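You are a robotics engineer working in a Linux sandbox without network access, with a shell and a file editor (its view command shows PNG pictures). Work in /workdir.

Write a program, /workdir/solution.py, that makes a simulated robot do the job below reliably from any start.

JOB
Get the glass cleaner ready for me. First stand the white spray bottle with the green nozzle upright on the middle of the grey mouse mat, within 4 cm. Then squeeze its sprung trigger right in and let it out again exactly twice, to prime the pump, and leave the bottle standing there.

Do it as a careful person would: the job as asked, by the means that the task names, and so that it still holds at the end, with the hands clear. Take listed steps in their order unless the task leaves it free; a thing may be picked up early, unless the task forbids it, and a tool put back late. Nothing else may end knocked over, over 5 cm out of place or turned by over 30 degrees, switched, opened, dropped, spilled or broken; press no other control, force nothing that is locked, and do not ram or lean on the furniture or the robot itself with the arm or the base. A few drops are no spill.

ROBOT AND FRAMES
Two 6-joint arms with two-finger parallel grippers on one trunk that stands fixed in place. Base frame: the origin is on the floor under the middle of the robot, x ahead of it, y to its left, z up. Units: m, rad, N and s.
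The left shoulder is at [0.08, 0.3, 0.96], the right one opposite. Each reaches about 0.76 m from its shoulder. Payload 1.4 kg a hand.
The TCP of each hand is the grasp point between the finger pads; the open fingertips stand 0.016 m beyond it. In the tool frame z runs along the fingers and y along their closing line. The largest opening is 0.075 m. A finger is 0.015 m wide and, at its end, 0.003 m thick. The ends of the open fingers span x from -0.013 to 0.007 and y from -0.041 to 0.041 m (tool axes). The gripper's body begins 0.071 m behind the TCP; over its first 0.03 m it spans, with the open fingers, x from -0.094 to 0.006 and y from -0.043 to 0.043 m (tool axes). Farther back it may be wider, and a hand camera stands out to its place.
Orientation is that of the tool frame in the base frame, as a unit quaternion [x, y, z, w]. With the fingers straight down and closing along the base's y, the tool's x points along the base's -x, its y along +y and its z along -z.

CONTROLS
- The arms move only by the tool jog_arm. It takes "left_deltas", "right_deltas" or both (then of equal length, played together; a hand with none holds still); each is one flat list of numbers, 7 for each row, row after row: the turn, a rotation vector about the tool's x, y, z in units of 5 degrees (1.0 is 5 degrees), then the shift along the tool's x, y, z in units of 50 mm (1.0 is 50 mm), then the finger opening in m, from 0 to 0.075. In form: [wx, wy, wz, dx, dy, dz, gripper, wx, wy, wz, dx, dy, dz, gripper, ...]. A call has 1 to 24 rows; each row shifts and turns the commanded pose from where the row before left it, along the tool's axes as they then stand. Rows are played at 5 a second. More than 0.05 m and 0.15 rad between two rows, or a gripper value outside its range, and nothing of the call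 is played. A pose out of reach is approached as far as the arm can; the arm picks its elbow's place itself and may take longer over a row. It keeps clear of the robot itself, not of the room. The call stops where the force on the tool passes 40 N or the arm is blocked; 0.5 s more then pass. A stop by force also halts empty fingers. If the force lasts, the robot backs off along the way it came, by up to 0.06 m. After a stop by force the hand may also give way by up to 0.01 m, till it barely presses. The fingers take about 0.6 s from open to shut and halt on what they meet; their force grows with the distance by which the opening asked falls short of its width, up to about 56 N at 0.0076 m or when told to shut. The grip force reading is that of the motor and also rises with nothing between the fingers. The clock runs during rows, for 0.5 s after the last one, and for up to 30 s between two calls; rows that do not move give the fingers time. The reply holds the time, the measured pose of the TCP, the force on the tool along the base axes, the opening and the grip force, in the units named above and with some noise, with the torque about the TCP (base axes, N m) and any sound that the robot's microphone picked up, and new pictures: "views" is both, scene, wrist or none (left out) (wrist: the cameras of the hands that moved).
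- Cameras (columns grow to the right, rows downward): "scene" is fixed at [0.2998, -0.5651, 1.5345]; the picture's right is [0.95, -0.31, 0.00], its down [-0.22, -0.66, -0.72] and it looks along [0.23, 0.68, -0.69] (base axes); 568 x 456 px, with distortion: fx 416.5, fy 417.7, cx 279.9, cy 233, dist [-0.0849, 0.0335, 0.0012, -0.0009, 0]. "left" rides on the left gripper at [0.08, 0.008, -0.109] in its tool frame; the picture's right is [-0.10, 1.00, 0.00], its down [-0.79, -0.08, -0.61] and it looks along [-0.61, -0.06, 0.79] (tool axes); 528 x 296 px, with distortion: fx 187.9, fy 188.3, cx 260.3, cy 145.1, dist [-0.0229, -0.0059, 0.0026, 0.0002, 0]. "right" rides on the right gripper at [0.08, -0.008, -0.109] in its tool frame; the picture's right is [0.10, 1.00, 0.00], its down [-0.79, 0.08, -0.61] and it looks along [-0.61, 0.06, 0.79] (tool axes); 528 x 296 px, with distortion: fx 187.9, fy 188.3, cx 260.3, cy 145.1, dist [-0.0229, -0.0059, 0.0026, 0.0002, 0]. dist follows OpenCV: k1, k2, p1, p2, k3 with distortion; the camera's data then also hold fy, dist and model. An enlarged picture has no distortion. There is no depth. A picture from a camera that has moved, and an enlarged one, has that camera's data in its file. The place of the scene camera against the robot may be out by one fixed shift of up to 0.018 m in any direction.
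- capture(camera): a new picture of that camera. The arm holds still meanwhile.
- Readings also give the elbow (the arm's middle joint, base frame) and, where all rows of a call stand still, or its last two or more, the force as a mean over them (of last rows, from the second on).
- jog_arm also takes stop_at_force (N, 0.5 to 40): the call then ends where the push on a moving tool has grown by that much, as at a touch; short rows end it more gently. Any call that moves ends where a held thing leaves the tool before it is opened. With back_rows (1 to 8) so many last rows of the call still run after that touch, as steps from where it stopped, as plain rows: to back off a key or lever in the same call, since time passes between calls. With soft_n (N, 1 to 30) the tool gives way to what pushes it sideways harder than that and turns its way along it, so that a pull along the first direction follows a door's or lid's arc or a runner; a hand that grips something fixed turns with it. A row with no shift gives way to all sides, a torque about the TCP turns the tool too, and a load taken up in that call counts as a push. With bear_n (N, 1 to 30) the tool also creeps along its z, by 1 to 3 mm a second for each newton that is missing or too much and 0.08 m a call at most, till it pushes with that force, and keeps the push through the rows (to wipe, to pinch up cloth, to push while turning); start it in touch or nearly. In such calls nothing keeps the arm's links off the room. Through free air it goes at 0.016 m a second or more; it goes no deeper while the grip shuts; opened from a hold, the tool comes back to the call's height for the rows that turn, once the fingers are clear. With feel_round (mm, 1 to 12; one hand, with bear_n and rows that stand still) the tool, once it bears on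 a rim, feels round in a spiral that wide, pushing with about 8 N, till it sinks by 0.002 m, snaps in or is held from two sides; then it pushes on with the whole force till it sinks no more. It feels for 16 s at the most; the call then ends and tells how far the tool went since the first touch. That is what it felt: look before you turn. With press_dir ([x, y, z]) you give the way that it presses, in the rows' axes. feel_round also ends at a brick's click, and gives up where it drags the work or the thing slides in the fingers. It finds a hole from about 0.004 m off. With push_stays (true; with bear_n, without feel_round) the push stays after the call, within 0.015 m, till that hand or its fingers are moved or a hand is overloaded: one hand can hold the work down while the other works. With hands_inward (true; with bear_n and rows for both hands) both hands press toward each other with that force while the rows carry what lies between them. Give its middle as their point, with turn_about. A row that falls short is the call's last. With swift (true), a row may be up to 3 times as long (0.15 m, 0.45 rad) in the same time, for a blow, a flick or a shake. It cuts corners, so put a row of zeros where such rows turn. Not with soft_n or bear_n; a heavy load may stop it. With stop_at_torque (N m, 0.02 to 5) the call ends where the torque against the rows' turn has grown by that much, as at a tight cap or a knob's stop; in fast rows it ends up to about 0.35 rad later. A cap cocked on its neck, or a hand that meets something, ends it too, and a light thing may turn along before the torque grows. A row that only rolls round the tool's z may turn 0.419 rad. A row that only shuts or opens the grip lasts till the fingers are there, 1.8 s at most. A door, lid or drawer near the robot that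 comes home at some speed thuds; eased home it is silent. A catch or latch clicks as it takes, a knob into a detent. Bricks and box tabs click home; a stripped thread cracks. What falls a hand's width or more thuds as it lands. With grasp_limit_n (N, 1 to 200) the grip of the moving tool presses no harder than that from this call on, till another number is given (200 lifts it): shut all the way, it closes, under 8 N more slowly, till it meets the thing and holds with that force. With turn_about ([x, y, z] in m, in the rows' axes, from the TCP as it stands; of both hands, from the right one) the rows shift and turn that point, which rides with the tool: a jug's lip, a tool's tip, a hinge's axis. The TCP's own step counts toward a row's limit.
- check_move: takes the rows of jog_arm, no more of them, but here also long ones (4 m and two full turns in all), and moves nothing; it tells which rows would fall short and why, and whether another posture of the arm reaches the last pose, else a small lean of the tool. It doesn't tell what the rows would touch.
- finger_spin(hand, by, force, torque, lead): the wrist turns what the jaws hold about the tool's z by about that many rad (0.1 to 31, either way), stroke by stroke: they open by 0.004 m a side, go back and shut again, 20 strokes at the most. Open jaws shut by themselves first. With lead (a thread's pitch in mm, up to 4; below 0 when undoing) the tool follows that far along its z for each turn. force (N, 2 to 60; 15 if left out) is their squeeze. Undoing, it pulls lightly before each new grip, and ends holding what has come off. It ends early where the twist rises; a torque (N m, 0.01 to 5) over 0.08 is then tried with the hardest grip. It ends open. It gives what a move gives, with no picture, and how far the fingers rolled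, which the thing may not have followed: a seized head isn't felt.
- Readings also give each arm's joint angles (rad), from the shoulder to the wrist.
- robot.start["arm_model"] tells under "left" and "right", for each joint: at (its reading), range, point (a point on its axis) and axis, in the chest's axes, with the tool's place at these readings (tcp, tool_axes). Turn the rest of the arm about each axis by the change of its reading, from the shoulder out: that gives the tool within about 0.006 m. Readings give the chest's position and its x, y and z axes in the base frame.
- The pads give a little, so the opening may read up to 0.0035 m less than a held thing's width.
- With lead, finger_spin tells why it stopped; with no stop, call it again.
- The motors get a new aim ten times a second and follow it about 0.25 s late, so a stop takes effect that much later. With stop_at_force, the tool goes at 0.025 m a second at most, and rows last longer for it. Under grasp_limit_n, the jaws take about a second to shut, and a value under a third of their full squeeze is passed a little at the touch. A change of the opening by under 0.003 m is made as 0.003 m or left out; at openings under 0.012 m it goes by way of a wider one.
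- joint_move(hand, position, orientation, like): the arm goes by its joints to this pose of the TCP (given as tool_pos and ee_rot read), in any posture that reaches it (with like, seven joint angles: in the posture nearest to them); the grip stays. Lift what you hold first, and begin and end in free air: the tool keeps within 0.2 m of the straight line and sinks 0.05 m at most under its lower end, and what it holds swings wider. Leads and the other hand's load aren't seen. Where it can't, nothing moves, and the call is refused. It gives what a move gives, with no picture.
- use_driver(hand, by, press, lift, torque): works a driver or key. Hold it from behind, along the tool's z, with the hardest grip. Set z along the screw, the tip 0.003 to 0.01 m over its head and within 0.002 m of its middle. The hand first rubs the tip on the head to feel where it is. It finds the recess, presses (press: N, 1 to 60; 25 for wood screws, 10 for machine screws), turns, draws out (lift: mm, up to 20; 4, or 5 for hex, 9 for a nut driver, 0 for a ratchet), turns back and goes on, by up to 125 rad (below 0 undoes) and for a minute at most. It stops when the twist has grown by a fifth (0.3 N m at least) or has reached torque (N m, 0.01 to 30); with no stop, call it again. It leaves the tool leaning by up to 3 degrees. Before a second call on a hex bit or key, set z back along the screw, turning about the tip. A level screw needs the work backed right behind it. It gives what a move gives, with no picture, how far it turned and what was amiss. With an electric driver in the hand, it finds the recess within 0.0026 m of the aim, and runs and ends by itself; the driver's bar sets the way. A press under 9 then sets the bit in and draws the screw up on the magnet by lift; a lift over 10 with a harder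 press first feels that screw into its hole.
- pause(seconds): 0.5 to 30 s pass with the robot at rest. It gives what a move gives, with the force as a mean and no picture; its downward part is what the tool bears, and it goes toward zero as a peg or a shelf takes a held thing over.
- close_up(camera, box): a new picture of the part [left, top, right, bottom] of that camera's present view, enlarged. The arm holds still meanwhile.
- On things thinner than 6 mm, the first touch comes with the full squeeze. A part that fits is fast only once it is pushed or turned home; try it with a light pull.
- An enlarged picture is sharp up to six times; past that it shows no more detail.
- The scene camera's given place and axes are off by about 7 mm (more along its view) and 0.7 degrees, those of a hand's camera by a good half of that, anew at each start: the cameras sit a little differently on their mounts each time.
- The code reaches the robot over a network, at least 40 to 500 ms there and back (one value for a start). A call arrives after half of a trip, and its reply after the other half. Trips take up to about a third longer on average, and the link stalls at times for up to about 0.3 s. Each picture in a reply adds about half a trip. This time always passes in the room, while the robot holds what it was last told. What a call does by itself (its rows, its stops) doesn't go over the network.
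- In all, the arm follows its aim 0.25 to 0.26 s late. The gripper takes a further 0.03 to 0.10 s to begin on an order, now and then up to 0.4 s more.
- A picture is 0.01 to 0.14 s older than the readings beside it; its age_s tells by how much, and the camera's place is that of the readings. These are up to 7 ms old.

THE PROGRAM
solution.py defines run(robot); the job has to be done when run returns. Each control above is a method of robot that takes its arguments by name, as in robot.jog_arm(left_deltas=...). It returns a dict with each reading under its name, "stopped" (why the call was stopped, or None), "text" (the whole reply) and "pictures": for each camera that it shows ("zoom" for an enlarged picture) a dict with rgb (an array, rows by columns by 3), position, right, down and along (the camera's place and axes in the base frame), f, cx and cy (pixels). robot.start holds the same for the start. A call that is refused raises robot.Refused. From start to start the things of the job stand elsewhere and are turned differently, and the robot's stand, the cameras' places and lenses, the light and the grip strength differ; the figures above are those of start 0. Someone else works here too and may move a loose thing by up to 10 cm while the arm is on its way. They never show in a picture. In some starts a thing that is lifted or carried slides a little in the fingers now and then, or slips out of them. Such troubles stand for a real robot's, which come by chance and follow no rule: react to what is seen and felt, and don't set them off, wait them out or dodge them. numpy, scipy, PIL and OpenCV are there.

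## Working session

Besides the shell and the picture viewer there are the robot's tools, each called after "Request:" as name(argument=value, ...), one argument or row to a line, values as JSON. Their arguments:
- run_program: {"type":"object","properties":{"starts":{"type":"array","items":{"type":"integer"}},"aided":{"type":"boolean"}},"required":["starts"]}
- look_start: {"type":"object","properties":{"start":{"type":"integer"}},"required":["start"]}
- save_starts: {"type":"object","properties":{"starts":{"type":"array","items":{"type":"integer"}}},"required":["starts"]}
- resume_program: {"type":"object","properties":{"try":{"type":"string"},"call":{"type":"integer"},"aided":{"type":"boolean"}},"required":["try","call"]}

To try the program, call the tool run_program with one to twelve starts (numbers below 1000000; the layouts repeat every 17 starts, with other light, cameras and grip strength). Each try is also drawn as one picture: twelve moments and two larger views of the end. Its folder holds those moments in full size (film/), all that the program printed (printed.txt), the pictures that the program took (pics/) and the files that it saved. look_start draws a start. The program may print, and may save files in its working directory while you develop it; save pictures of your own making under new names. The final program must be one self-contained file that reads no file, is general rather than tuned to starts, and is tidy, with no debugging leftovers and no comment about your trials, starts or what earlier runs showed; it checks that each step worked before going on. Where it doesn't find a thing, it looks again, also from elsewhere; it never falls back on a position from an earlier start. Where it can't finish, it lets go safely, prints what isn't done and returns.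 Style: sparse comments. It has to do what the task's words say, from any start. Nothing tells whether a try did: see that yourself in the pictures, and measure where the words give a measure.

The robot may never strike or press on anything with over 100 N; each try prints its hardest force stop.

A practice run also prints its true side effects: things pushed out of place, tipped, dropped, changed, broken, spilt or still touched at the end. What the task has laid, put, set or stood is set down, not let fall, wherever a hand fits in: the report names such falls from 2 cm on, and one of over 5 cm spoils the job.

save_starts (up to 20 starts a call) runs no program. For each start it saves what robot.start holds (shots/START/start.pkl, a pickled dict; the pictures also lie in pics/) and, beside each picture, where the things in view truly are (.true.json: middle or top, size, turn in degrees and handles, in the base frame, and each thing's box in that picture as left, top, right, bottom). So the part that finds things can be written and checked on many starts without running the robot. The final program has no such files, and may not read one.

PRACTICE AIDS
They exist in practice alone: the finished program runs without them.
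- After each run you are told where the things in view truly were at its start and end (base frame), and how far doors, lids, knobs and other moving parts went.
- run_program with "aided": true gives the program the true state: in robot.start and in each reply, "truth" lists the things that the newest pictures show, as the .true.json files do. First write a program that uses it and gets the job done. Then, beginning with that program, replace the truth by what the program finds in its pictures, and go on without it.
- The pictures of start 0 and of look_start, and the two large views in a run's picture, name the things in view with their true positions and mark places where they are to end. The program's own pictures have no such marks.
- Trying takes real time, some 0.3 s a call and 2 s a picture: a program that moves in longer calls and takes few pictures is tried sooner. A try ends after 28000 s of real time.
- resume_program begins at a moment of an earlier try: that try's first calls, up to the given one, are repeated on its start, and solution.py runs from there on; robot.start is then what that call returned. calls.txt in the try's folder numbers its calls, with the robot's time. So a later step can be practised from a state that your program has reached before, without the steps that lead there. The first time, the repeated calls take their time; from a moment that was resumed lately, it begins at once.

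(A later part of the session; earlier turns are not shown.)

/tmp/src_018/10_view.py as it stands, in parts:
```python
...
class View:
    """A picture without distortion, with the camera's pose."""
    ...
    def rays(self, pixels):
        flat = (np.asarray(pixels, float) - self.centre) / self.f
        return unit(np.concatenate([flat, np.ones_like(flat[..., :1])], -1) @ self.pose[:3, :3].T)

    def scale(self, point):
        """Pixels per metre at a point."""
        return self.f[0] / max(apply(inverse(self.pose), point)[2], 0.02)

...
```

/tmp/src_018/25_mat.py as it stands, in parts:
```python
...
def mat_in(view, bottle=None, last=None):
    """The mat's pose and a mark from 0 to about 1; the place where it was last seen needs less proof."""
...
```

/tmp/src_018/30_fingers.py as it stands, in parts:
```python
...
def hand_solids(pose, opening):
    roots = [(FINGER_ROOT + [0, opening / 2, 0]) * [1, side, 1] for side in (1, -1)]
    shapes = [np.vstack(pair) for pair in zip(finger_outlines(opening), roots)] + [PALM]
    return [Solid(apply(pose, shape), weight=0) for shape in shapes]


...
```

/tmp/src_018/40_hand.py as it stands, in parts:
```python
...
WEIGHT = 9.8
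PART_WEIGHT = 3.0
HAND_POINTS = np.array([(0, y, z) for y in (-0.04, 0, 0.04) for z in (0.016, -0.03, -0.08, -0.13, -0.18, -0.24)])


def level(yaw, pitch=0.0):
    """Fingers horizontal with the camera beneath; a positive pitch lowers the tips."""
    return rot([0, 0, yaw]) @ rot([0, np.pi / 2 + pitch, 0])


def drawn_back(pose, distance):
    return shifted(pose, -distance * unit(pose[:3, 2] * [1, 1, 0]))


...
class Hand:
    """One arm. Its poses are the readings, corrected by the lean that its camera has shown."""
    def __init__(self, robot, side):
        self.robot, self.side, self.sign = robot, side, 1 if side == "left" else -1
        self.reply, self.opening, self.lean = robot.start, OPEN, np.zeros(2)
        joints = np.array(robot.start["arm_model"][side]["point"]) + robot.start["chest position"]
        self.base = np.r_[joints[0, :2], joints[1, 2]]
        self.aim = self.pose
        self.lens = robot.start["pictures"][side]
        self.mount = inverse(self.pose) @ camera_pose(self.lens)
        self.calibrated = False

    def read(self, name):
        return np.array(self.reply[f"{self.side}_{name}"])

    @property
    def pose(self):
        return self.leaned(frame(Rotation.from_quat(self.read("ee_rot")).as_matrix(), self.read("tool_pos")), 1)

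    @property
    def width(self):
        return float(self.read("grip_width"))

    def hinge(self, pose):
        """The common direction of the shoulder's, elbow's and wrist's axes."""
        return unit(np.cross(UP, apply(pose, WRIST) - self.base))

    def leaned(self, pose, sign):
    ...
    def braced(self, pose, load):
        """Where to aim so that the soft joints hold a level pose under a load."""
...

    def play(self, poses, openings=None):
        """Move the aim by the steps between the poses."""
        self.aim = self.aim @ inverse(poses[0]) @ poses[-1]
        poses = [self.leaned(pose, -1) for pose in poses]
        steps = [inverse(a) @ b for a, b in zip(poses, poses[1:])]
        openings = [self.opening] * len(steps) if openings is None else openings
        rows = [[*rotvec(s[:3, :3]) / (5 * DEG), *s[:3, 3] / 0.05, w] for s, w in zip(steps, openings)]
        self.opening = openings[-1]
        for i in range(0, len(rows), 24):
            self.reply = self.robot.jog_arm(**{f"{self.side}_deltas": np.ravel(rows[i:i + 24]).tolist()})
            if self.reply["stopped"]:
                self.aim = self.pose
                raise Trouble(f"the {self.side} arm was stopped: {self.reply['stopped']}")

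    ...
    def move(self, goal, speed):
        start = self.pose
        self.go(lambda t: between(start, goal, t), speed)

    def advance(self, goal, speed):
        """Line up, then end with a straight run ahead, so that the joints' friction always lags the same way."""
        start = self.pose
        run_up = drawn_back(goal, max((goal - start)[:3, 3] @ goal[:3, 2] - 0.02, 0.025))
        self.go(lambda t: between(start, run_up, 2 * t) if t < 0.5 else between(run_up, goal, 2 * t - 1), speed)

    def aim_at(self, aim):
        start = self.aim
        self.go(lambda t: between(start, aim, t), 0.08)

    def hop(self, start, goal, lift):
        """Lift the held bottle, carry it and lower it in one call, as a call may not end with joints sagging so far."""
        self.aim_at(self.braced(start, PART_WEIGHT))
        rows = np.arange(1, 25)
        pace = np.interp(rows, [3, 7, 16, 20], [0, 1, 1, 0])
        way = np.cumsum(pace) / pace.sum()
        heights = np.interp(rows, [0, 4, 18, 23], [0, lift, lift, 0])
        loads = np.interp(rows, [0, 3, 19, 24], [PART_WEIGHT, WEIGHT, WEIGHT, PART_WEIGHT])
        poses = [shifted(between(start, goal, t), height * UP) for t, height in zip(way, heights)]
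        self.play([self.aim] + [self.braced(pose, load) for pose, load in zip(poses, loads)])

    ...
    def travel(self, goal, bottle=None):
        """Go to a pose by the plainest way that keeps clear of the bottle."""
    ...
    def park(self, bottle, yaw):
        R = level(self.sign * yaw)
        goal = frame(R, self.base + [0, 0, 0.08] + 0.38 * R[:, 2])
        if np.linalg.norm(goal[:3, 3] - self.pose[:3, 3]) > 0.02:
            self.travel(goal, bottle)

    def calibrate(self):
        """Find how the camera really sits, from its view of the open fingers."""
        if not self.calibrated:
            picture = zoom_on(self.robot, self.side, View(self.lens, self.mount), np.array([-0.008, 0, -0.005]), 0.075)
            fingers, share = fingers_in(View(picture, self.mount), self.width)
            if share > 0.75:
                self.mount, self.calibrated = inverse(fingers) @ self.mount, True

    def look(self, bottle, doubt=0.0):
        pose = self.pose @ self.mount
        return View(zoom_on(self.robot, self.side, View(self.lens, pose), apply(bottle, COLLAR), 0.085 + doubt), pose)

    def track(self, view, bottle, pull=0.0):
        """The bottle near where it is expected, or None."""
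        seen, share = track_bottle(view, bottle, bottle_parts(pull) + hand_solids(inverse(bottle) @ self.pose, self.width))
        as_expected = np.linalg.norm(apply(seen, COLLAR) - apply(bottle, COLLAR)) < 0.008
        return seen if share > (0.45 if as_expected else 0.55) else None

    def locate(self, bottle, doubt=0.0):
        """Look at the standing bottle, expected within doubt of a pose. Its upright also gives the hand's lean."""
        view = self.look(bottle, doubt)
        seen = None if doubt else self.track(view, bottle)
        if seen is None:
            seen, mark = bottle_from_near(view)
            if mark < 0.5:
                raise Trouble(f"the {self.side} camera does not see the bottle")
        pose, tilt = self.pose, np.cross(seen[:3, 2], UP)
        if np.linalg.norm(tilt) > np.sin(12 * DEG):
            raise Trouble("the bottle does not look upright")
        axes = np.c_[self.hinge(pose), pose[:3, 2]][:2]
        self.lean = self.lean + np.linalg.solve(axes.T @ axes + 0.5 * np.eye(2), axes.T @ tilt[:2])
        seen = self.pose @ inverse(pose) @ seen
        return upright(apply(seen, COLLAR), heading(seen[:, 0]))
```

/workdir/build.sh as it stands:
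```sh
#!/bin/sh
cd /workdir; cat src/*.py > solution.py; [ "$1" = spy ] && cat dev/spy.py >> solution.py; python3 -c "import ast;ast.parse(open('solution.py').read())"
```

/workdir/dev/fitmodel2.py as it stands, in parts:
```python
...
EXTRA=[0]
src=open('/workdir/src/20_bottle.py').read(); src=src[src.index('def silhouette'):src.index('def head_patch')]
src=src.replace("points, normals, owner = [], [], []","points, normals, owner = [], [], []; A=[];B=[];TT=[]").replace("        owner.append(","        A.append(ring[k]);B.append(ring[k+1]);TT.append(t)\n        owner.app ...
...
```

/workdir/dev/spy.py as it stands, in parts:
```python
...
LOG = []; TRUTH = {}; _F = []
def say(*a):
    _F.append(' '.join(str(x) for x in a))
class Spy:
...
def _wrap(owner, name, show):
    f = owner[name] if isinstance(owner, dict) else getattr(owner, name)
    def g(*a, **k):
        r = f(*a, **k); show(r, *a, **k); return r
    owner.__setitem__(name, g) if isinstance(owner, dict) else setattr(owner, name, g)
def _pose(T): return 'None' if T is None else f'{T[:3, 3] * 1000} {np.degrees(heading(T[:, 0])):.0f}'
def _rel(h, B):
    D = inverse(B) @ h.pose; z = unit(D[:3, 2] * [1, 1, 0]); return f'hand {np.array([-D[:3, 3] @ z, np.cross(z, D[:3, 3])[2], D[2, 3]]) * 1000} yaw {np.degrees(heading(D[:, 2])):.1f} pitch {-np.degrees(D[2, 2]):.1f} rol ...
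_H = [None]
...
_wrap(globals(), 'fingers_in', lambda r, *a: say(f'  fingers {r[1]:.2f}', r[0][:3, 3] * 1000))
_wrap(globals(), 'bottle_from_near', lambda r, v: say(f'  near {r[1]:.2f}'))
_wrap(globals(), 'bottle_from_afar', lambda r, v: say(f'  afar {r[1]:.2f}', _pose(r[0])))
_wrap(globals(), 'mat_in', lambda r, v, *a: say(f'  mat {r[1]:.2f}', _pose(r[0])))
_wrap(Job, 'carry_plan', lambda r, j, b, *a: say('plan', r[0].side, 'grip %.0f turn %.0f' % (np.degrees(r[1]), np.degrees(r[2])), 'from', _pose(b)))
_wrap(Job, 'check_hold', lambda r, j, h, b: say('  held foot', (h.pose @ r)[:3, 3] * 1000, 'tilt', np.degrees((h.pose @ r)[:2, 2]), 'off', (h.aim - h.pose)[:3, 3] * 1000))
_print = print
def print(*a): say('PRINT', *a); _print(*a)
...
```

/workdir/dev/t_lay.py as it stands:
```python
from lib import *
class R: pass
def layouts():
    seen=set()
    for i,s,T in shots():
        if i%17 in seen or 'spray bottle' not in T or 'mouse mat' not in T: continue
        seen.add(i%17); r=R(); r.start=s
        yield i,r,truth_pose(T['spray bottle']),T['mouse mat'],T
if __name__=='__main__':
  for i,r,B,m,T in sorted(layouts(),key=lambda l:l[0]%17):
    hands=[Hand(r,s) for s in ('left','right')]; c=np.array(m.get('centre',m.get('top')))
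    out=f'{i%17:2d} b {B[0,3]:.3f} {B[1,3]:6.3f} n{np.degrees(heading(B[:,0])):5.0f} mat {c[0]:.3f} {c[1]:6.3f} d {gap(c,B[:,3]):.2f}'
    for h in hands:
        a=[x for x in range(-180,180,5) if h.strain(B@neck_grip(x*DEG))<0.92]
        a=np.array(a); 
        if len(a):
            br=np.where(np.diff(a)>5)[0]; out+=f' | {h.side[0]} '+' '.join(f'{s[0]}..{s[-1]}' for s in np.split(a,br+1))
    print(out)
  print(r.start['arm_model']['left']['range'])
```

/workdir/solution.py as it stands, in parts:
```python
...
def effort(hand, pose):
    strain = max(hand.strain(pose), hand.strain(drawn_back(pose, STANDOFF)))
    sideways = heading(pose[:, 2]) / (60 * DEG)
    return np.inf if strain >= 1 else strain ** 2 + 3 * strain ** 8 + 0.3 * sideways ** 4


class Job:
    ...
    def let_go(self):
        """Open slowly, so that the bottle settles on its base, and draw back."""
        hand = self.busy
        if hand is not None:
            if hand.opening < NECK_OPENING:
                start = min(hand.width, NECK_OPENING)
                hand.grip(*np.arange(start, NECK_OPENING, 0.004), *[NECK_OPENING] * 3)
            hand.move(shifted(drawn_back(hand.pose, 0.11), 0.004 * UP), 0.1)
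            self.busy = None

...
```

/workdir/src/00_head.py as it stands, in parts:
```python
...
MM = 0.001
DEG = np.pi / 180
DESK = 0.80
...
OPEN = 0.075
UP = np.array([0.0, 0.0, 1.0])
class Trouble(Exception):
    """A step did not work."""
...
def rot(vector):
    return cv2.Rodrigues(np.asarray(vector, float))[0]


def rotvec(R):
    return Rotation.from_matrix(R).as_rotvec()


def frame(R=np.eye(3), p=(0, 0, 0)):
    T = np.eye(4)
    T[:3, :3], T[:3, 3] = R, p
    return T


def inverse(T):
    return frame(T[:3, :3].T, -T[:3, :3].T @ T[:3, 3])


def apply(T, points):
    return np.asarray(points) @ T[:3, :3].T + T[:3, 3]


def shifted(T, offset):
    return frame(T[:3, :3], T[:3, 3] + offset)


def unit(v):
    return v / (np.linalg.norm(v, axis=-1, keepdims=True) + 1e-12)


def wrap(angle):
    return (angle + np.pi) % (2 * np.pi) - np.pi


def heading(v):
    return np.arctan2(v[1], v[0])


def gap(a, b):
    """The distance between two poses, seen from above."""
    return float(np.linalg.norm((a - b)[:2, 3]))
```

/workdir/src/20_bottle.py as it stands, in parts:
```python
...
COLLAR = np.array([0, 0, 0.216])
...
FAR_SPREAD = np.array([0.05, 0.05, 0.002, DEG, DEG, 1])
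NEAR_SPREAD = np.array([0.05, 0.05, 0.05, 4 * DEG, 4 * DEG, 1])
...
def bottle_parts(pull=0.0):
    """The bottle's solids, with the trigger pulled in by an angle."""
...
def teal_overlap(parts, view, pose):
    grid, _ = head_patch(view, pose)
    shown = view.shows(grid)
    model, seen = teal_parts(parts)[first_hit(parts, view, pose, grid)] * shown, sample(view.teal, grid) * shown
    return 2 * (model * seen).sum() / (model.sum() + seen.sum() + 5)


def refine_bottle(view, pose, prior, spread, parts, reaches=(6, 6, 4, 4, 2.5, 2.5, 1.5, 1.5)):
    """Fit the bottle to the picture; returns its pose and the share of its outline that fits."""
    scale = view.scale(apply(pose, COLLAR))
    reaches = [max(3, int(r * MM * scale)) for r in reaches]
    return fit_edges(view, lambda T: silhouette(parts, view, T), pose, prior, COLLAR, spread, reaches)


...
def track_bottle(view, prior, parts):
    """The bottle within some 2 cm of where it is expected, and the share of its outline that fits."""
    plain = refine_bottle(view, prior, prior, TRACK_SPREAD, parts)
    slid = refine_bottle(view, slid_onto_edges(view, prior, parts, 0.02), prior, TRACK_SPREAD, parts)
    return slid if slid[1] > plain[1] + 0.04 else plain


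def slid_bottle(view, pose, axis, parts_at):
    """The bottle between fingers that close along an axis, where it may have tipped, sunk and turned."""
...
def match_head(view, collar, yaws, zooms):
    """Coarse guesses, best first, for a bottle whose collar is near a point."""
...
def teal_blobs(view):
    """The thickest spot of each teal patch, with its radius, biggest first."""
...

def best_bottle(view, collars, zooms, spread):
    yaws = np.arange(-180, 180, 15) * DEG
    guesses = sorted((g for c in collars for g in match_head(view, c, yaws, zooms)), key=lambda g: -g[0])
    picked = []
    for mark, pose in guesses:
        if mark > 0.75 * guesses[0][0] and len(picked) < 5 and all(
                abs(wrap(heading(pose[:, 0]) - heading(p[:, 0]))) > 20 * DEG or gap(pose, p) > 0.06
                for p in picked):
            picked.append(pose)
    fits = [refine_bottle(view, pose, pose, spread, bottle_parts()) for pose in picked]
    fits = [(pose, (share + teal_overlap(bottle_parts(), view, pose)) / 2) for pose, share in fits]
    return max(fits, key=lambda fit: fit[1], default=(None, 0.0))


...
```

View /workdir/pics/a.png

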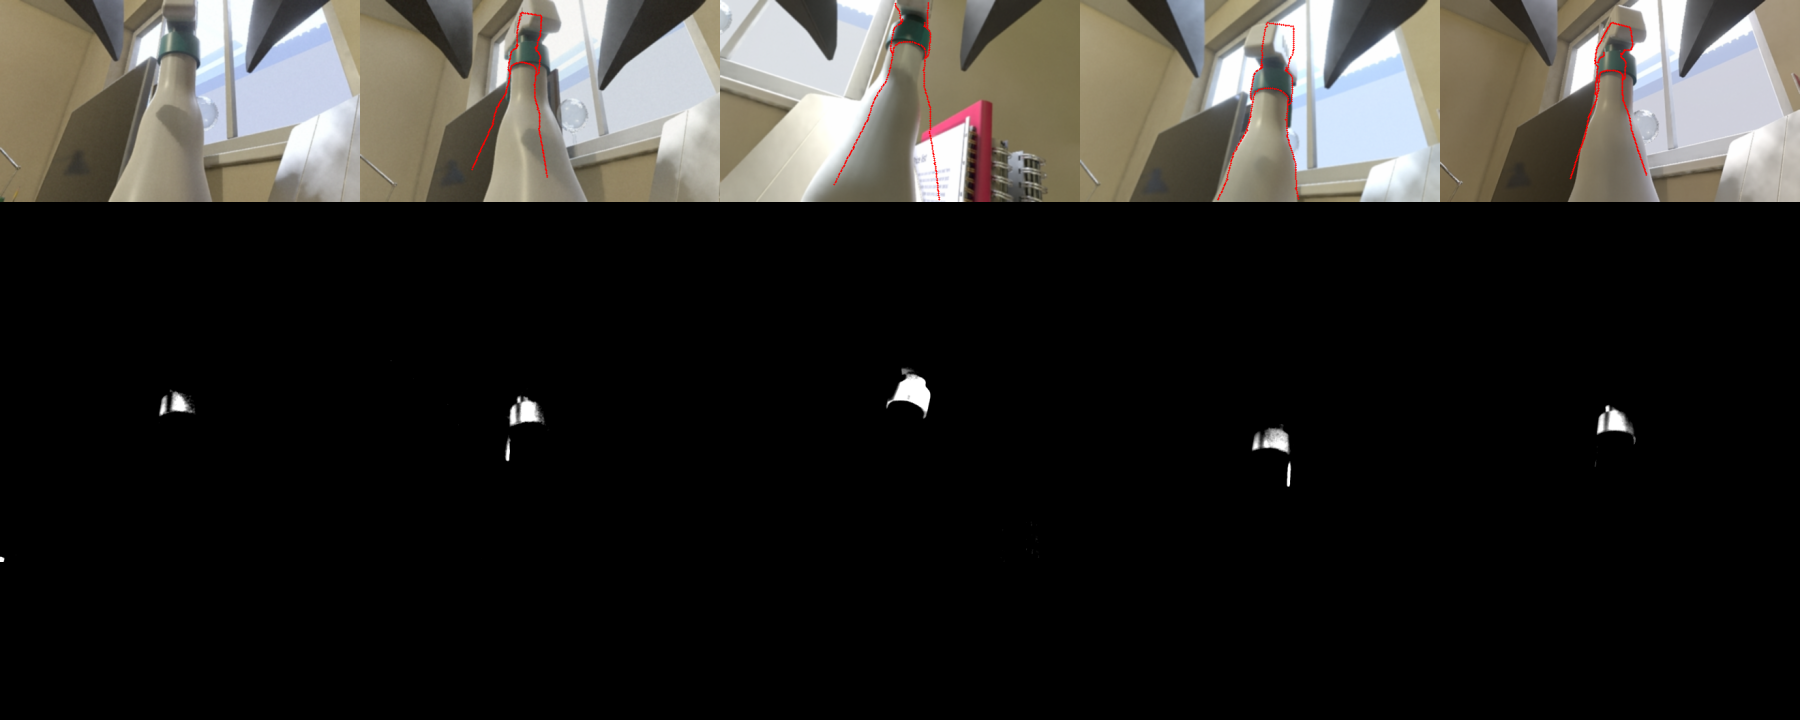

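```bash
cd /workdir && python3 - <<'E'
def sub(path, old, new):
    s = open(path).read(); assert s.count(old) == 1, (path, old); open(path, 'w').write(s.replace(old, new))
p = 'src/20_bottle.py'
s = open(p).read()
s = s[:s.index('def best_bottle(')] + '''def likely_bottles(view, collars, zooms):
    """The best few coarse guesses that differ from each other."""
    yaws = np.arange(-180, 180, 15) * DEG
    guesses = sorted((g for c in collars for g in match_head(view, c, yaws, zooms)), key=lambda g: -g[0])
    picked = []
    for mark, pose in guesses:
        if mark > 0.75 * guesses[0][0] and len(picked) < 6 and all(
                abs(wrap(heading(pose[:, 0]) - heading(p[:, 0]))) > 20 * DEG or gap(pose, p) > 0.03 for p in picked):
            picked.append(pose)
    return picked


def best_bottle(view, guesses, spread):
    """The guess that fits best once refined, and its mark from 0 to 1."""
    fits = [refine_bottle(view, pose, pose, spread, bottle_parts()) for pose in guesses]
    fits = [(pose, (share + teal_overlap(bottle_parts(), view, pose)) / 2) for pose, share in fits]
    return max(fits, key=lambda fit: fit[1], default=(None, 0.0))


def bottle_from_afar(view):
    """The standing bottle in a picture from above."""
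    collars = []
    for pixel, radius in teal_blobs(view):
        ray = view.rays(pixel)
        collar = view.eye + ray * (DESK + COLLAR[2] - view.eye[2]) / min(ray[2], -0.05)
        if 0.25 < collar[0] < 0.95 and abs(collar[1]) < 0.65 and 5 * MM < radius / view.scale(collar) < 22 * MM:
            collars.append(collar)
    return best_bottle(view, likely_bottles(view, collars[:8], [1.0]), FAR_SPREAD)


def bottle_from_near(view, expected):
    """The standing bottle in a picture of a hand's camera, at its expected place or elsewhere."""
    collars = []
    for pixel, radius in teal_blobs(view)[:3]:
        ray = view.rays(pixel)
        collar = view.eye + ray * view.f[0] * 0.011 / radius / (ray @ view.pose[:3, 2])
        if abs(collar[2] - DESK - COLLAR[2]) < 0.15 and np.linalg.norm(collar - view.eye) < 0.8:
            collars.append(collar)
    nearby = match_head(view, apply(expected, COLLAR), [heading(expected[:, 0])], [0.9, 1.0, 1.1])
    guesses = [pose for _, pose in nearby] + likely_bottles(view, collars, 1.12 ** np.arange(-3, 7))
    return best_bottle(view, guesses, NEAR_SPREAD)


'''
open(p, 'w').write(s)

p = 'src/40_hand.py'
sub(p, "        self.calibrated = False\n", "        self.calibrated = False\n        self.misses = []\n")
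sub(p, '''    def play(self, poses''', '''    def effort(self, pose):
        """How awkward it is to reach a grip; directions that have failed count extra."""
        strain = max(self.strain(pose), self.strain(drawn_back(pose, STANDOFFS[-1])))
        way = heading(pose[:, 2])
        failures = sum(abs(wrap(way - miss)) < 15 * DEG for miss in self.misses)
        return np.inf if strain >= 1 else strain ** 2 + 3 * strain ** 8 + 0.3 * (way / (60 * DEG)) ** 4 + 1.5 * failures

    def play(self, poses''')
sub(p, "PART_WEIGHT = 3.0\n", "PART_WEIGHT = 3.0\nSTANDOFFS = (0.16, 0.145, 0.13, 0.115)\n")
sub(p, '''    def calibrate(self):''', '''    def look_round(self, bottle):
        """A view of the desk from this hand's side of it."""
        R = level(-self.sign * 15 * DEG, 60 * DEG)
        self.travel(frame(R, self.base + [0.3, self.sign * 0.15, 0.15]), bottle)
        return View(self.robot.capture(camera=self.side)["pictures"][self.side], self.pose @ self.mount)

    def calibrate(self):''')
s = open(p).read()
a, b = s.index('    def track(self'), s.index('        pose, tilt = self.pose')
s = s[:a] + '''    def parts_at(self, bottle):
        return bottle_parts() + hand_solids(inverse(bottle) @ self.pose, self.width)

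    def track(self, view, bottle):
        """The bottle near where it is expected, or None."""
        seen, share = track_bottle(view, bottle, self.parts_at(bottle))
        as_expected = np.linalg.norm(apply(seen, COLLAR) - apply(bottle, COLLAR)) < 0.008
        return seen if share > (0.5 if as_expected else 0.55) else None

    def check_hold(self, held):
        """The bottle's pose in the hand, after any slide."""
        if not 0.022 < self.width < 0.039:
            raise Trouble("the fingers do not hold the neck")
        bottle = self.pose @ held
        for _ in range(2):
            seen, share = slid_bottle(self.look(bottle), bottle, unit(np.cross(UP, self.pose[:3, 2])), self.parts_at)
            if share > 0.47:
                return inverse(self.pose) @ seen
        return held

    def locate(self, bottle, doubt=0.0):
        """Look at the standing bottle, expected within doubt of a pose. Its upright also gives the hand's lean."""
        view = self.look(bottle, doubt)
        seen = None if doubt else self.track(view, bottle)
        if seen is None:
            seen, mark = bottle_from_near(view, bottle)
            if mark < 0.55:
                raise Trouble(f"the {self.side} camera does not see the bottle")
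''' + s[b:]
open(p, 'w').write(s)
E
cat > src/50_job.py <<'E'
# ---------------------------------------------------------------- the job

NECK_HEIGHT = 0.186
NECK_OPENING = 0.056
PARKING = np.array([55, 35, 70]) * DEG
AWKWARD = 3.5


def neck_grip(angle):
    """The hand's pose on the neck, in the bottle's frame; from behind it stays lower, under the head's tail."""
    return drawn_back(frame(level(angle, -4 * DEG), [0, 0, NECK_HEIGHT - 0.004 * abs(np.cos(angle))]), 0.005)


def neck_cost(angle):
    """Grips from the side are best: there the head comes to rest on the fingers if the bottle slides."""
    return np.interp(abs(angle) / DEG, [20, 30, 45, 75, 90, 100], [2.5, 1.2, 0.6, 0.05, 0, 0.3])


def trigger_grip(side):
    """The hand's pose with one finger behind the collar and one before the trigger."""
    return drawn_back(frame(level(side * np.pi / 2, -5 * DEG), [0.015, 0, 0.196]), 0.002)


def standing(place, yaw):
    return frame(rot(yaw * UP), place[:3, 3])


class Job:
    """Places on the desk are compared within one camera's view; self.bottle is the pose that the hands go by."""

    def __init__(self, robot):
        self.robot = robot
        self.hands = [Hand(robot, side) for side in ("left", "right")]
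        self.bottle = self.seen = self.mat = None
        self.busy = self.held = None
        self.opening = OPEN
        self.placed = False
        self.squeezes = 0

    def scene(self):
        return View(self.robot.capture(camera="scene")["pictures"]["scene"])

    def viewpoints(self):
        for yaw in PARKING:
            for hand in self.hands:
                hand.park(self.bottle, yaw)
            yield self.scene()
        for hand in self.hands:
            view = hand.look_round(self.bottle)
            hand.park(self.bottle, PARKING[0])
            yield view

    def survey(self):
        """Find the bottle and the mat, with the arms out of the way."""
        for view in self.viewpoints():
            bottle, mark = bottle_from_afar(view)
            if mark > 0.65:
                self.bottle = bottle
                mat, mark = mat_in(view, bottle, self.mat)
                if mark > 0.68:
                    self.seen, self.mat = bottle, mat
                    return
        raise Trouble("the standing bottle or the mat is not to be seen")

    def way_left(self):
        """The shift from the bottle to the mat's middle, seen anew as far as the arm does not hide them."""
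        view = self.scene()
        bottle, mark = bottle_from_afar(view)
        if mark > 0.68 and gap(bottle, self.bottle) < 0.06:
            self.seen = bottle
        elif gap(self.seen, self.bottle) > 0.045:
            self.seen = self.bottle
        mat, mark = mat_in(view, self.seen, self.mat)
        if mark > 0.78:
            self.mat = mat
        return (self.mat - self.seen)[:3, 3] * [1, 1, 0]

    def squeeze_plan(self, bottle):
        plans = [(hand.effort(bottle @ trigger_grip(side)), hand, side) for hand in self.hands for side in (1, -1)]
        return min(plans, key=lambda plan: plan[0])

    def carry_plan(self, hands, angles):
        """The hand, its grip's angle and the bottle's turn that suit the lifting and the squeezing best."""
        yaw, turns = heading(self.bottle[:, 0]), np.arange(-80, 81, 10) * DEG
        later = [min(max(self.squeeze_plan(standing(self.mat, yaw + turn + slip))[0] for slip in (-0.15, 0.15)), 10)
                 for turn in turns]
        plans = []
        for hand, angle in product(hands, angles):
            grip = neck_grip(angle)
            cost = neck_cost(angle) + (hand.effort(self.bottle @ grip) if hand is not self.busy else 0)
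            if cost < np.inf:
                plans += [(cost + hand.effort(standing(self.mat, yaw + turn) @ grip) + rest + 0.2 * turn ** 2,
                           hand, angle, turn) for turn, rest in zip(turns, later)]
        cost, *plan = min(plans, key=lambda plan: plan[0], default=(np.inf,))
        if cost == np.inf:
            raise Trouble("the bottle or the mat is out of reach")
        return plan

    def in_place(self, hand, grip, tolerance):
        miss = inverse(self.bottle @ grip) @ hand.pose
        return np.abs(miss[:3, 3] * [0.75, 1, 0.75]).max() < tolerance and np.linalg.norm(rotvec(miss[:3, :3])) < 6 * DEG

    def settle(self, hand, grip, tolerance, speed=0.06):
        """Advance by sight till the hand has this pose against the bottle."""
        for slack in (1, 1, 1.5, 2):
            hand.advance(self.bottle @ grip, speed)
            before, self.bottle = self.bottle, hand.locate(self.bottle)
            if gap(before, self.bottle) > 0.025:
                raise Trouble("the bottle has moved")
            if self.in_place(hand, grip, slack * tolerance):
                return
        raise Trouble("the hand does not get into place")

    def reach(self, hand, grip, opening):
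        """Bring the fingers round the bottle in stages."""
        hand.calibrate()
        hand.opening = self.opening = opening
        goal = self.bottle @ grip
        hand.misses.append(heading(goal[:, 2]))
        standoff = min(STANDOFFS, key=lambda d: max(hand.strain(drawn_back(goal, d)), 0.9))
        hand.travel(drawn_back(goal, standoff), self.bottle)
        hand.calibrate()
        self.bottle = hand.locate(self.bottle, 0.13)
        if max(hand.strain(drawn_back(self.bottle @ grip, d)) for d in (0, 0.1)) > 1.08:
            raise Trouble("the bottle is out of this hand's reach")
        self.busy = hand
        self.settle(hand, drawn_back(grip, 0.1), 0.012, 0.1)
        self.settle(hand, drawn_back(grip, 0.045), 0.004)
        self.settle(hand, grip, 0.0035)
        hand.misses.pop()

    def stand_up(self, hand):
        """Take the weight off the arm, with the bottle upright over its base."""
        for relieved in (False, True, True, True, True):
            self.held = hand.check_hold(self.held)
            bottle = hand.pose @ self.held
            self.bottle = standing(bottle, heading(bottle[:, 0]))
            if relieved and bottle[2, 2] > np.cos(3 * DEG):
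                return
            hand.aim_at(self.bottle @ inverse(self.held))

    def let_go(self):
        """Open slowly, so that the bottle settles on its base, come out from under its head and draw back."""
        hand, held = self.busy, self.held
        if hand is None:
            return
        if held is not None and hand.width > 0.022 and not hand.at_ease:
            self.stand_up(hand)
        start, self.held = hand.pose, None
        if hand.opening < self.opening:
            slide = 0.0 if held is None else np.clip(inverse(held)[2, 3] - NECK_HEIGHT, 0, 0.025)
            path = [shifted(drawn_back(start, 0.01 * t), -slide * t * UP) for t in np.linspace(0, 1, 8).clip(0)]
            hand.play([start] * 3 + path, np.linspace(hand.width, self.opening, 8).tolist() + [self.opening] * 2)
        self.busy = None
        hand.move(shifted(drawn_back(hand.pose, 0.1), 0.004 * UP), 0.1)

    def carry(self):
        hand, angle, _ = self.carry_plan(self.hands, np.arange(-100, 101, 5) * DEG)
        self.reach(hand, neck_grip(angle), NECK_OPENING)
        way = self.way_left()
        _, _, turn = self.carry_plan([hand], [angle])
        self.held = inverse(hand.pose) @ self.bottle
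        hand.grip(0.0, 0.0)
        hand.aim = hand.pose
        self.held = hand.check_hold(self.held)
        for lift in (0.045, 0.025, 0.025):
            start = hand.pose @ self.held
            end = standing(shifted(start, way), heading(start[:, 0]) + turn)
            hand.hop(hand.pose, end @ inverse(self.held), lift)
            self.stand_up(hand)
            self.seen = shifted(self.seen, (self.bottle - start)[:3, 3])
            way, turn = self.way_left(), 0.0
            if np.linalg.norm(way) < 0.016:
                break
        self.let_go()

    def squeeze(self, hand):
        """Press the trigger to its stop and let it out. The hand follows, so that the rear finger stays by the collar."""
        start, inward = hand.pose, -self.bottle[:3, 0]
        path = [shifted(start, d * inward) for d in (0, 0.002, 0.004) + (0.0055,) * 6]
        hand.grip(0.071, 0.067, 0.064)
        hand.play(path, [0.06, 0.056, 0.052, 0.048, 0.044, 0.04, 0.04, 0.04])
        pressed = 0.043 < hand.width < 0.055
        self.squeezes += pressed
        hand.play(path[::-1], [0.044, 0.048, 0.052, 0.056, 0.06, 0.066, OPEN, OPEN])
        if not pressed:
            raise Trouble("the trigger did not go right in")

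    def prime(self):
        _, hand, side = self.squeeze_plan(self.bottle)
        grip = trigger_grip(side)
        self.reach(hand, grip, OPEN)
        if np.linalg.norm(self.way_left()) > 0.036:
            raise Trouble("the bottle is no longer on the mat's middle")
        while self.squeezes < 2:
            if not self.in_place(hand, grip, 0.005):
                self.settle(hand, grip, 0.0035)
            self.squeeze(hand)
            self.bottle = hand.locate(self.bottle)
        self.let_go()

    def step(self):
        """Look, and do what is next; True once all is done."""
        self.let_go()
        self.placed = False
        self.survey()
        self.placed = gap(self.seen, self.mat) < (0.03 if self.squeezes else 0.024)
        if self.placed and self.squeezes == 2:
            return True
        if self.placed and self.squeeze_plan(self.bottle)[0] < AWKWARD:
            self.prime()
        else:
            self.carry()
        return False

    def give_up(self):
        try:
            self.let_go()
        except (Trouble, self.robot.Refused) as trouble:
            print(f"The hand could not draw back: {trouble}")
        if not self.placed:
            print("Not done: the bottle was not seen standing on the middle of the mat.")
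        if self.squeezes < 2:
            print(f"Not done: the trigger was squeezed {self.squeezes} of 2 times.")


def run(robot):
    job = Job(robot)
    for _ in range(14):
        try:
            if job.step():
                print("Done: the bottle stands on the middle of the mat and its pump is primed.")
                return
        except (Trouble, robot.Refused) as trouble:
            print(f"Starting again: {trouble}")
    job.give_up()
E
```

```text
(no output)
```

```bash
cd /workdir && python3 - <<'E'
def sub(path, old, new):
    s = open(path).read(); assert s.count(old) == 1, (path, old); open(path, 'w').write(s.replace(old, new))
p = 'src/50_job.py'
sub(p, "        self.placed = False\n        self.squeezes = 0", "        self.lifted = self.placed = False\n        self.squeezes = 0")
sub(p, '''        for relieved in (False, True, True, True, True):
            self.held''', '''        self.lifted = False
        for relieved in (False, True, True, True, True):
            self.held''')
sub(p, '''        hand, held = self.busy, self.held
        if hand is None:
            return
        if held is not None and hand.width > 0.022 and not hand.at_ease:
            self.stand_up(hand)
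        start, self.held = hand.pose, None
''', '''        hand = self.busy
        if hand is None:
            return
        if self.lifted and hand.holds:
            self.stand_up(hand)
        start, held, self.held, self.lifted = hand.pose, self.held, None, False
''')
sub(p, "np.linspace(0, 1, 8).clip(0)", "np.linspace(0, 1, 8)")
sub(p, '''            hand.hop(hand.pose, end @ inverse(self.held), lift)
            self.stand_up(hand)
            self.seen = shifted(self.seen, (self.bottle - start)[:3, 3])
''', '''            self.lifted = True
            hand.hop(end @ inverse(self.held), lift)
            self.stand_up(hand)
            self.seen = shifted(self.bottle, (self.seen - start)[:3, 3])
''')
p = 'src/40_hand.py'
sub(p, '''    def hinge(self''', '''    @property
    def holds(self):
        return 0.022 < self.width < 0.039

    def hinge(self''')
sub(p, "        if not 0.022 < self.width < 0.039:\n", "        if not self.holds:\n")
sub(p, "def hop(self, start, goal, lift):", "def hop(self, goal, lift):")
sub(p, "        self.aim_at(self.braced(start, PART_WEIGHT))\n", "        start = self.pose\n        self.aim_at(self.braced(start, PART_WEIGHT))\n")
p = 'dev/spy.py'
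sub(p, "lambda r, v: say(f'  near {r[1]:.2f}'))", "lambda r, v, e: say(f'  near {r[1]:.2f}'))")
sub(p, "lambda r, j, b, *a: say('plan', r[0].side, 'grip %.0f turn %.0f' % (np.degrees(r[1]), np.degrees(r[2])), 'from', _pose(b)))", "lambda r, j, *a: say('plan', r[0].side, 'grip %.0f turn %.0f' % (np.degrees(r[1]), np.degrees(r[2])), 'from', _pose(j.bottle)))\n_wrap(Job, 'way_left', lambda r, j: say('  way', r * 1000))\n_wrap(globals(), 'slid_bottle', lambda r, v, b, *a: (say(f'  slid {r[1]:.2f}', _rel(_H[0], r[0])), LOG.append(dict(name='track', prior=b, fit=r, a=()))))")
sub(p, "_wrap(Job, 'check_hold', lambda r, j, h, b:", "_wrap(Hand, 'check_hold', lambda r, h, b:")
E
cd dev && cat > t_plan.py <<'E'
from t_lay import *
for i,r,B,m,T in sorted(layouts(),key=lambda l:l[0]%17):
    j=Job(r); j.bottle=B; j.mat=frame(p=m.get('centre',m.get('top'))); t=time.time()
    h,a,turn=j.carry_plan(j.hands,np.arange(-100,101,5)*DEG); E=standing(j.mat,heading(B[:,0])+turn); c,h2,side=j.squeeze_plan(E); g=neck_grip(a)
    print(f'{i%17:2d} {h.side:5s} grip {a/DEG:4.0f} turn {turn/DEG:3.0f} pick hd {heading((B@g)[:,2])/DEG:4.0f} st {h.strain(B@g):.2f} {h.strain(drawn_back(B@g,.16)):.2f} place hd {heading((E@g)[:,2])/DEG:4.0f} st {h.strain(E@g):.2f} {h.strain(drawn_back(E@g,.11)):.2f} | {h2.side:5s} {side:2d} hd {heading((E@trigger_grip(side))[:,2])/DEG:4.0f} cost {c:.2f} st {h2.strain(drawn_back(E@trigger_grip(side),.16)):.2f} t {time.time()-t:.1f}')
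E
python3 t_plan.py
```

```text
 0 left  grip   65 turn  20 pick hd    2 st 0.63 0.48 place hd   22 st 0.46 0.68 | right  1 hd   47 cost 0.93 st 0.10 t 0.1
 1 right grip   55 turn -30 pick hd   49 st 0.50 0.70 place hd   19 st 0.49 0.60 | right  1 hd   54 cost 0.22 st 0.17 t 0.1
 2 right grip   50 turn -40 pick hd   50 st 0.57 0.76 place hd   10 st 0.53 0.66 | right  1 hd   50 cost 0.20 st 0.27 t 0.1
 3 right grip  -45 turn  60 pick hd  -15 st 0.52 0.70 place hd   45 st 0.05 0.07 | left  -1 hd    0 cost 0.50 st 0.76 t 0.1
 4 right grip   90 turn  20 pick hd   14 st 0.03 0.34 place hd   34 st 0.25 0.23 | right  1 hd   34 cost 0.09 st 0.24 t 0.1
 5 right grip   75 turn -10 pick hd   39 st 0.29 0.41 place hd   29 st 0.32 0.41 | right  1 hd   44 cost 0.09 st 0.06 t 0.1
 6 right grip  -55 turn -30 pick hd   39 st 0.63 0.65 place hd    9 st 0.48 0.69 | left  -1 hd  -26 cost 0.18 st 0.77 t 0.0
 7 right grip   70 turn -20 pick hd   45 st 0.48 0.65 place hd   25 st 0.32 0.42 | right  1 hd   45 cost 0.10 st 0.13 t 0.1
 8 right grip  -75 turn  60 pick hd   -7 st 0.40 0.56 place hd   53 st 0.39 0.08 | right -1 hd   38 cost 0.29 st 0.29 t 0.1
 9 right grip   95 turn  50 pick hd  -10 st 0.43 0.62 place hd   40 st 0.04 0.06 | right  1 hd   35 cost 0.05 st 0.16 t 0.0
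10 right grip  -75 turn  30 pick hd    2 st 0.30 0.43 place hd   32 st 0.50 0.28 | left  -1 hd   17 cost 0.59 st 0.78 t 0.0
11 right grip   90 turn  30 pick hd   -1 st 0.65 0.49 place hd   29 st 0.44 0.27 | right  1 hd   29 cost 0.20 st 0.28 t 0.0
12 right grip   70 turn -20 pick hd   43 st 0.40 0.56 place hd   23 st 0.35 0.45 | right  1 hd   43 cost 0.08 st 0.01 t 0.0
13 right grip   45 turn -40 pick hd   55 st 0.59 0.78 place hd   15 st 0.57 0.69 | right  1 hd   60 cost 0.36 st 0.27 t 0.1
14 right grip  -35 turn  10 pick hd   14 st 0.71 0.16 place hd   24 st 0.58 0.51 | left  -1 hd  -31 cost 0.60 st 0.79 t 0.0
15 right grip  -65 turn  20 pick hd   10 st 0.65 0.25 place hd   30 st 0.18 0.24 | left  -1 hd    5 cost 0.43 st 0.71 t 0.0
16 right grip   65 turn -30 pick hd   49 st 0.52 0.71 place hd   19 st 0.47 0.58 | right  1 hd   44 cost 0.09 st 0.04 t 0.0
```

```bash
cd /workdir && ./build.sh spy
```

```text
(no output)
```

Request:
run_program(
  starts=[0,14,34,48,2,13],
  aided=true,
)

```text
start 0: the program ran to its end; ended at 288 s after 82 calls; force stops 0; side effects: none; picture: runs/023_start0/film.png
truly, at the start (base frame, m): spray bottle middle [0.736, 0.059, 0.935], turned 117.0 degrees; mouse mat middle [0.511, 0.288, 0.802], turned -109.0 degrees; spray bottle trigger middle [0.753, 0.026, 1.025], turned to -0.0 degrees (shut 0.0, open 20.0); yellow order book cover middle [0.651, 0.251, 0.63], turned to -0.0 degrees (shut 0.0, open 185.0); mobile phone middle [0.75, 0.258, 0.805], turned -115.0 degrees; yellow order book middle [0.647, 0.25, 0.625], turned -6.0 degrees; dial middle [0.78, 0.49, 0.848], turned to 0.0 degrees (shut 0.0, open 355.0); timer middle [0.78, 0.49, 0.817], turned -100.0 degrees
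truly, at the end (base frame, m): spray bottle middle [0.494, 0.261, 0.938], turned 131.0 degrees; mouse mat middle [0.511, 0.288, 0.802], turned -109.0 degrees; spray bottle trigger middle [0.518, 0.233, 1.029], turned to -0.0 degrees (shut 0.0, open 20.0)
truly, parts that move: spray bottle trigger turns from 0 (shut) to 20 (open) degrees: -0 at the start, -0 to 20 on the way, -0 at the end; yellow order book cover turns from 0 (shut) to 185 (open) degrees: -0 at the start, -0 to -0 on the way, -0 at the end; dial turns from 0 (shut) to 355 (open) degrees: 0 at the start, 0 to 0 on the way, 0 at the end; red hardback notebook cover turns from 0 (shut) to 185 (open) degrees: -0 at the start, -0 to -0 on the way, -0 at the end; lilac notebook cover turns from 0 (shut) to 180 (open) degrees: 0 at the start, 0 to 0 on the way, 0 at the end; white notebook cover turns from 0 (shut) to 180 (open) degrees: 0 at the start, 0 to 0 on the way, 0 at the end; tablet cover turns from 0 (shut) to 180 (open) degrees: -0 at the start, -0 to -0 on the way, -0 at the end; maroon notebook cover turns from 0 (shut) to 180 (open) degrees: 0 at the start, 0 to 0 on the way, 0 at the end
Done: the bottle stands on the middle of the mat and its pump is primed.

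start 14: the program ran to its end; ended at 149 s after 51 calls; force stops 0; side effects: none; picture: runs/023_start14/film.png
truly, at the start (base frame, m): spray bottle middle [0.752, -0.033, 0.935], turned -131.0 degrees; mouse mat middle [0.519, 0.232, 0.802], turned 79.0 degrees; spray bottle trigger middle [0.776, -0.005, 1.025], turned to -0.0 degrees (shut 0.0, open 20.0); mobile phone middle [0.75, 0.158, 0.805], turned -115.0 degrees; yellow order book cover middle [0.651, 0.151, 0.63], turned to -0.0 degrees (shut 0.0, open 185.0); yellow order book middle [0.647, 0.15, 0.625], turned -6.0 degrees; dial middle [0.78, 0.39, 0.848], turned to 0.0 degrees (shut 0.0, open 355.0); timer middle [0.78, 0.39, 0.817], turned -100.0 degrees
truly, at the end (base frame, m): spray bottle middle [0.51, 0.227, 0.938], turned -127.0 degrees; mouse mat middle [0.519, 0.232, 0.802], turned 79.0 degrees; spray bottle trigger middle [0.532, 0.256, 1.029], turned to -0.0 degrees (shut 0.0, open 20.0)
truly, parts that move: spray bottle trigger turns from 0 (shut) to 20 (open) degrees: -0 at the start, -0 to 20 on the way, -0 at the end; yellow order book cover turns from 0 (shut) to 185 (open) degrees: -0 at the start, -0 to -0 on the way, -0 at the end; dial turns from 0 (shut) to 355 (open) degrees: 0 at the start, 0 to 0 on the way, 0 at the end; red hardback notebook cover turns from 0 (shut) to 185 (open) degrees: -0 at the start, -0 to -0 on the way, -0 at the end; lilac notebook cover turns from 0 (shut) to 180 (open) degrees: 0 at the start, 0 to 0 on the way, 0 at the end; maroon notebook cover turns from 0 (shut) to 180 (open) degrees: 0 at the start, 0 to 0 on the way, 0 at the end; white notebook cover turns from 0 (shut) to 180 (open) degrees: 0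 at the start, 0 to 0 on the way, 0 at the end; small brown notebook cover turns from 0 (shut) to 180 (open) degrees: -0 at the start, -0 to -0 on the way, -0 at the end
Done: the bottle stands on the middle of the mat and its pump is primed.

start 34: the program ran to its end; ended at 243 s after 79 calls; force stops 0; side effects: none; picture: runs/023_start34/film.png
truly, at the start (base frame, m): spray bottle middle [0.736, 0.059, 0.935], turned 117.0 degrees; mouse mat middle [0.511, 0.288, 0.802], turned -109.0 degrees; spray bottle trigger middle [0.753, 0.026, 1.025], turned to -0.0 degrees (shut 0.0, open 20.0); yellow order book cover middle [0.651, 0.251, 0.63], turned to -0.0 degrees (shut 0.0, open 185.0); mobile phone middle [0.75, 0.258, 0.805], turned -115.0 degrees; yellow order book middle [0.647, 0.25, 0.625], turned -6.0 degrees; dial middle [0.78, 0.49, 0.848], turned to 0.0 degrees (shut 0.0, open 355.0); timer middle [0.78, 0.49, 0.817], turned -100.0 degrees
truly, at the end (base frame, m): spray bottle middle [0.49, 0.274, 0.938], turned 115.0 degrees; mouse mat middle [0.511, 0.288, 0.802], turned -109.0 degrees; spray bottle trigger middle [0.506, 0.241, 1.029], turned to -0.0 degrees (shut 0.0, open 20.0)
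truly, parts that move: spray bottle trigger turns from 0 (shut) to 20 (open) degrees: -0 at the start, -0 to 20 on the way, -0 at the end; yellow order book cover turns from 0 (shut) to 185 (open) degrees: -0 at the start, -0 to -0 on the way, -0 at the end; dial turns from 0 (shut) to 355 (open) degrees: 0 at the start, 0 to 0 on the way, 0 at the end; tablet cover turns from 0 (shut) to 180 (open) degrees: -0 at the start, -0 to -0 on the way, -0 at the end; red hardback notebook cover turns from 0 (shut) to 185 (open) degrees: -0 at the start, -0 to -0 on the way, -0 at the end; lilac notebook cover turns from 0 (shut) to 180 (open) degrees: 0 at the start, 0 to 0 on the way, 0 at the end; white notebook cover turns from 0 (shut) to 180 (open) degrees: 0 at the start, 0 to 0 on the way, 0 at the end; maroon notebook cover turns from 0 (shut) to 180 (open) degrees: 0 at the start, 0 to 0 on the way, 0 at the end
Done: the bottle stands on the middle of the mat and its pump is primed.

start 48: the program ran to its end; ended at 162 s after 58 calls; force stops 0; side effects: none; picture: runs/023_start48/film.png
truly, at the start (base frame, m): spray bottle middle [0.752, -0.033, 0.935], turned -131.0 degrees; mouse mat middle [0.519, 0.232, 0.802], turned 79.0 degrees; spray bottle trigger middle [0.776, -0.005, 1.025], turned to -0.0 degrees (shut 0.0, open 20.0); mobile phone middle [0.75, 0.158, 0.805], turned -115.0 degrees; yellow order book cover middle [0.651, 0.151, 0.63], turned to -0.0 degrees (shut 0.0, open 185.0); yellow order book middle [0.647, 0.15, 0.625], turned -6.0 degrees; dial middle [0.78, 0.39, 0.848], turned to 0.0 degrees (shut 0.0, open 355.0); timer middle [0.78, 0.39, 0.817], turned -100.0 degrees
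truly, at the end (base frame, m): spray bottle middle [0.511, 0.228, 0.938], turned -71.0 degrees; mouse mat middle [0.519, 0.232, 0.802], turned 79.0 degrees; spray bottle trigger middle [0.499, 0.263, 1.029], turned to -0.0 degrees (shut 0.0, open 20.0)
truly, parts that move: spray bottle trigger turns from 0 (shut) to 20 (open) degrees: -0 at the start, -0 to 20 on the way, -0 at the end; yellow order book cover turns from 0 (shut) to 185 (open) degrees: -0 at the start, -0 to -0 on the way, -0 at the end; dial turns from 0 (shut) to 355 (open) degrees: 0 at the start, 0 to 0 on the way, 0 at the end; red hardback notebook cover turns from 0 (shut) to 185 (open) degrees: -0 at the start, -0 to -0 on the way, -0 at the end; lilac notebook cover turns from 0 (shut) to 180 (open) degrees: 0 at the start, 0 to 0 on the way, 0 at the end; white notebook cover turns from 0 (shut) to 180 (open) degrees: 0 at the start, 0 to 0 on the way, 0 at the end; maroon notebook cover turns from 0 (shut) to 180 (open) degrees: 0 at the start, 0 to 0 on the way, 0 at the end; tablet cover turns from 0 (shut) to 180 (open) degrees: -0 at the start, -0 to -0 on the way, -0 at the end
Done: the bottle stands on the middle of the mat and its pump is primed.

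start 2: the program ran to its end; ended at 140 s after 48 calls; force stops 0; side effects: none; picture: runs/023_start2/film.png
truly, at the start (base frame, m): spray bottle middle [0.71, -0.129, 0.935], turned 180.0 degrees; mouse mat middle [0.521, 0.106, 0.802], turned -97.0 degrees; spray bottle trigger middle [0.746, -0.129, 1.025], turned to -0.0 degrees (shut 0.0, open 20.0); dial middle [0.78, 0.34, 0.848], turned to 0.0 degrees (shut 0.0, open 355.0); timer middle [0.78, 0.34, 0.817], turned -100.0 degrees; mobile phone middle [0.75, 0.108, 0.805], turned -115.0 degrees; yellow order book cover middle [0.651, 0.101, 0.63], turned to -0.0 degrees (shut 0.0, open 185.0); yellow order book middle [0.647, 0.1, 0.625], turned -6.0 degrees
truly, at the end (base frame, m): spray bottle middle [0.529, 0.094, 0.938], turned 141.0 degrees; mouse mat middle [0.521, 0.106, 0.802], turned -97.0 degrees; spray bottle trigger middle [0.557, 0.071, 1.029], turned to -0.0 degrees (shut 0.0, open 20.0); keyboard middle [0.65, 0.665, 0.813], turned -88.0 degrees
truly, parts that move: spray bottle trigger turns from 0 (shut) to 20 (open) degrees: -0 at the start, -0 to 20 on the way, -0 at the end; dial turns from 0 (shut) to 355 (open) degrees: 0 at the start, 0 to 0 on the way, 0 at the end; yellow order book cover turns from 0 (shut) to 185 (open) degrees: -0 at the start, -0 to -0 on the way, -0 at the end; red hardback notebook cover turns from 0 (shut) to 185 (open) degrees: -0 at the start, -0 to -0 on the way, -0 at the end; lilac notebook cover turns from 0 (shut) to 180 (open) degrees: 0 at the start, 0 to 0 on the way, 0 at the end; white notebook cover turns from 0 (shut) to 180 (open) degrees: 0 at the start, 0 to 0 on the way, 0 at the end; black hardback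 notebook cover turns from 0 (shut) to 185 (open) degrees: -0 at the start, -0 to -0 on the way, -0 at the end; red diary cover turns from 0 (shut) to 185 (open) degrees: -0 at the start, -0 to -0 on the way, -0 at the end
Done: the bottle stands on the middle of the mat and its pump is primed.

start 13: the program ran to its end; ended at 174 s after 55 calls; force stops 0; side effects: none; picture: runs/023_start13/film.png
truly, at the start (base frame, m): spray bottle middle [0.685, -0.082, 0.935], turned -170.0 degrees; mouse mat middle [0.491, 0.216, 0.802], turned 44.0 degrees; spray bottle trigger middle [0.722, -0.075, 1.025], turned to -0.0 degrees (shut 0.0, open 20.0); dial middle [0.78, 0.34, 0.848], turned to 0.0 degrees (shut 0.0, open 355.0); timer middle [0.78, 0.34, 0.817], turned -100.0 degrees; mobile phone middle [0.75, 0.108, 0.805], turned -115.0 degrees; yellow order book cover middle [0.651, 0.101, 0.63], turned to -0.0 degrees (shut 0.0, open 185.0); yellow order book middle [0.647, 0.1, 0.625], turned -6.0 degrees
truly, at the end (base frame, m): spray bottle middle [0.483, 0.197, 0.938], turned 152.0 degrees; mouse mat middle [0.491, 0.216, 0.802], turned 44.0 degrees; spray bottle trigger middle [0.515, 0.18, 1.029], turned to -0.0 degrees (shut 0.0, open 20.0); keyboard middle [0.65, 0.665, 0.813], turned -88.0 degrees
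truly, parts that move: spray bottle trigger turns from 0 (shut) to 20 (open) degrees: -0 at the start, -0 to 20 on the way, -0 at the end; dial turns from 0 (shut) to 355 (open) degrees: 0 at the start, 0 to 0 on the way, 0 at the end; yellow order book cover turns from 0 (shut) to 185 (open) degrees: -0 at the start, -0 to -0 on the way, -0 at the end; red hardback notebook cover turns from 0 (shut) to 185 (open) degrees: -0 at the start, -0 to -0 on the way, -0 at the end; lilac notebook cover turns from 0 (shut) to 180 (open) degrees: 0 at the start, 0 to 0 on the way, 0 at the end; white notebook cover turns from 0 (shut) to 180 (open) degrees: 0 at the start, 0 to 0 on the way, 0 at the end; tablet cover turns from 0 (shut) to 180 (open) degrees: -0 at the start, -0 to -0 on the way, -0 at the end; computer power button slides from 0 (shut) to 2 (open) mm: -0 at the start, -0 to -0 on the way, -0 at the end
Done: the bottle stands on the middle of the mat and its pump is primed.
```

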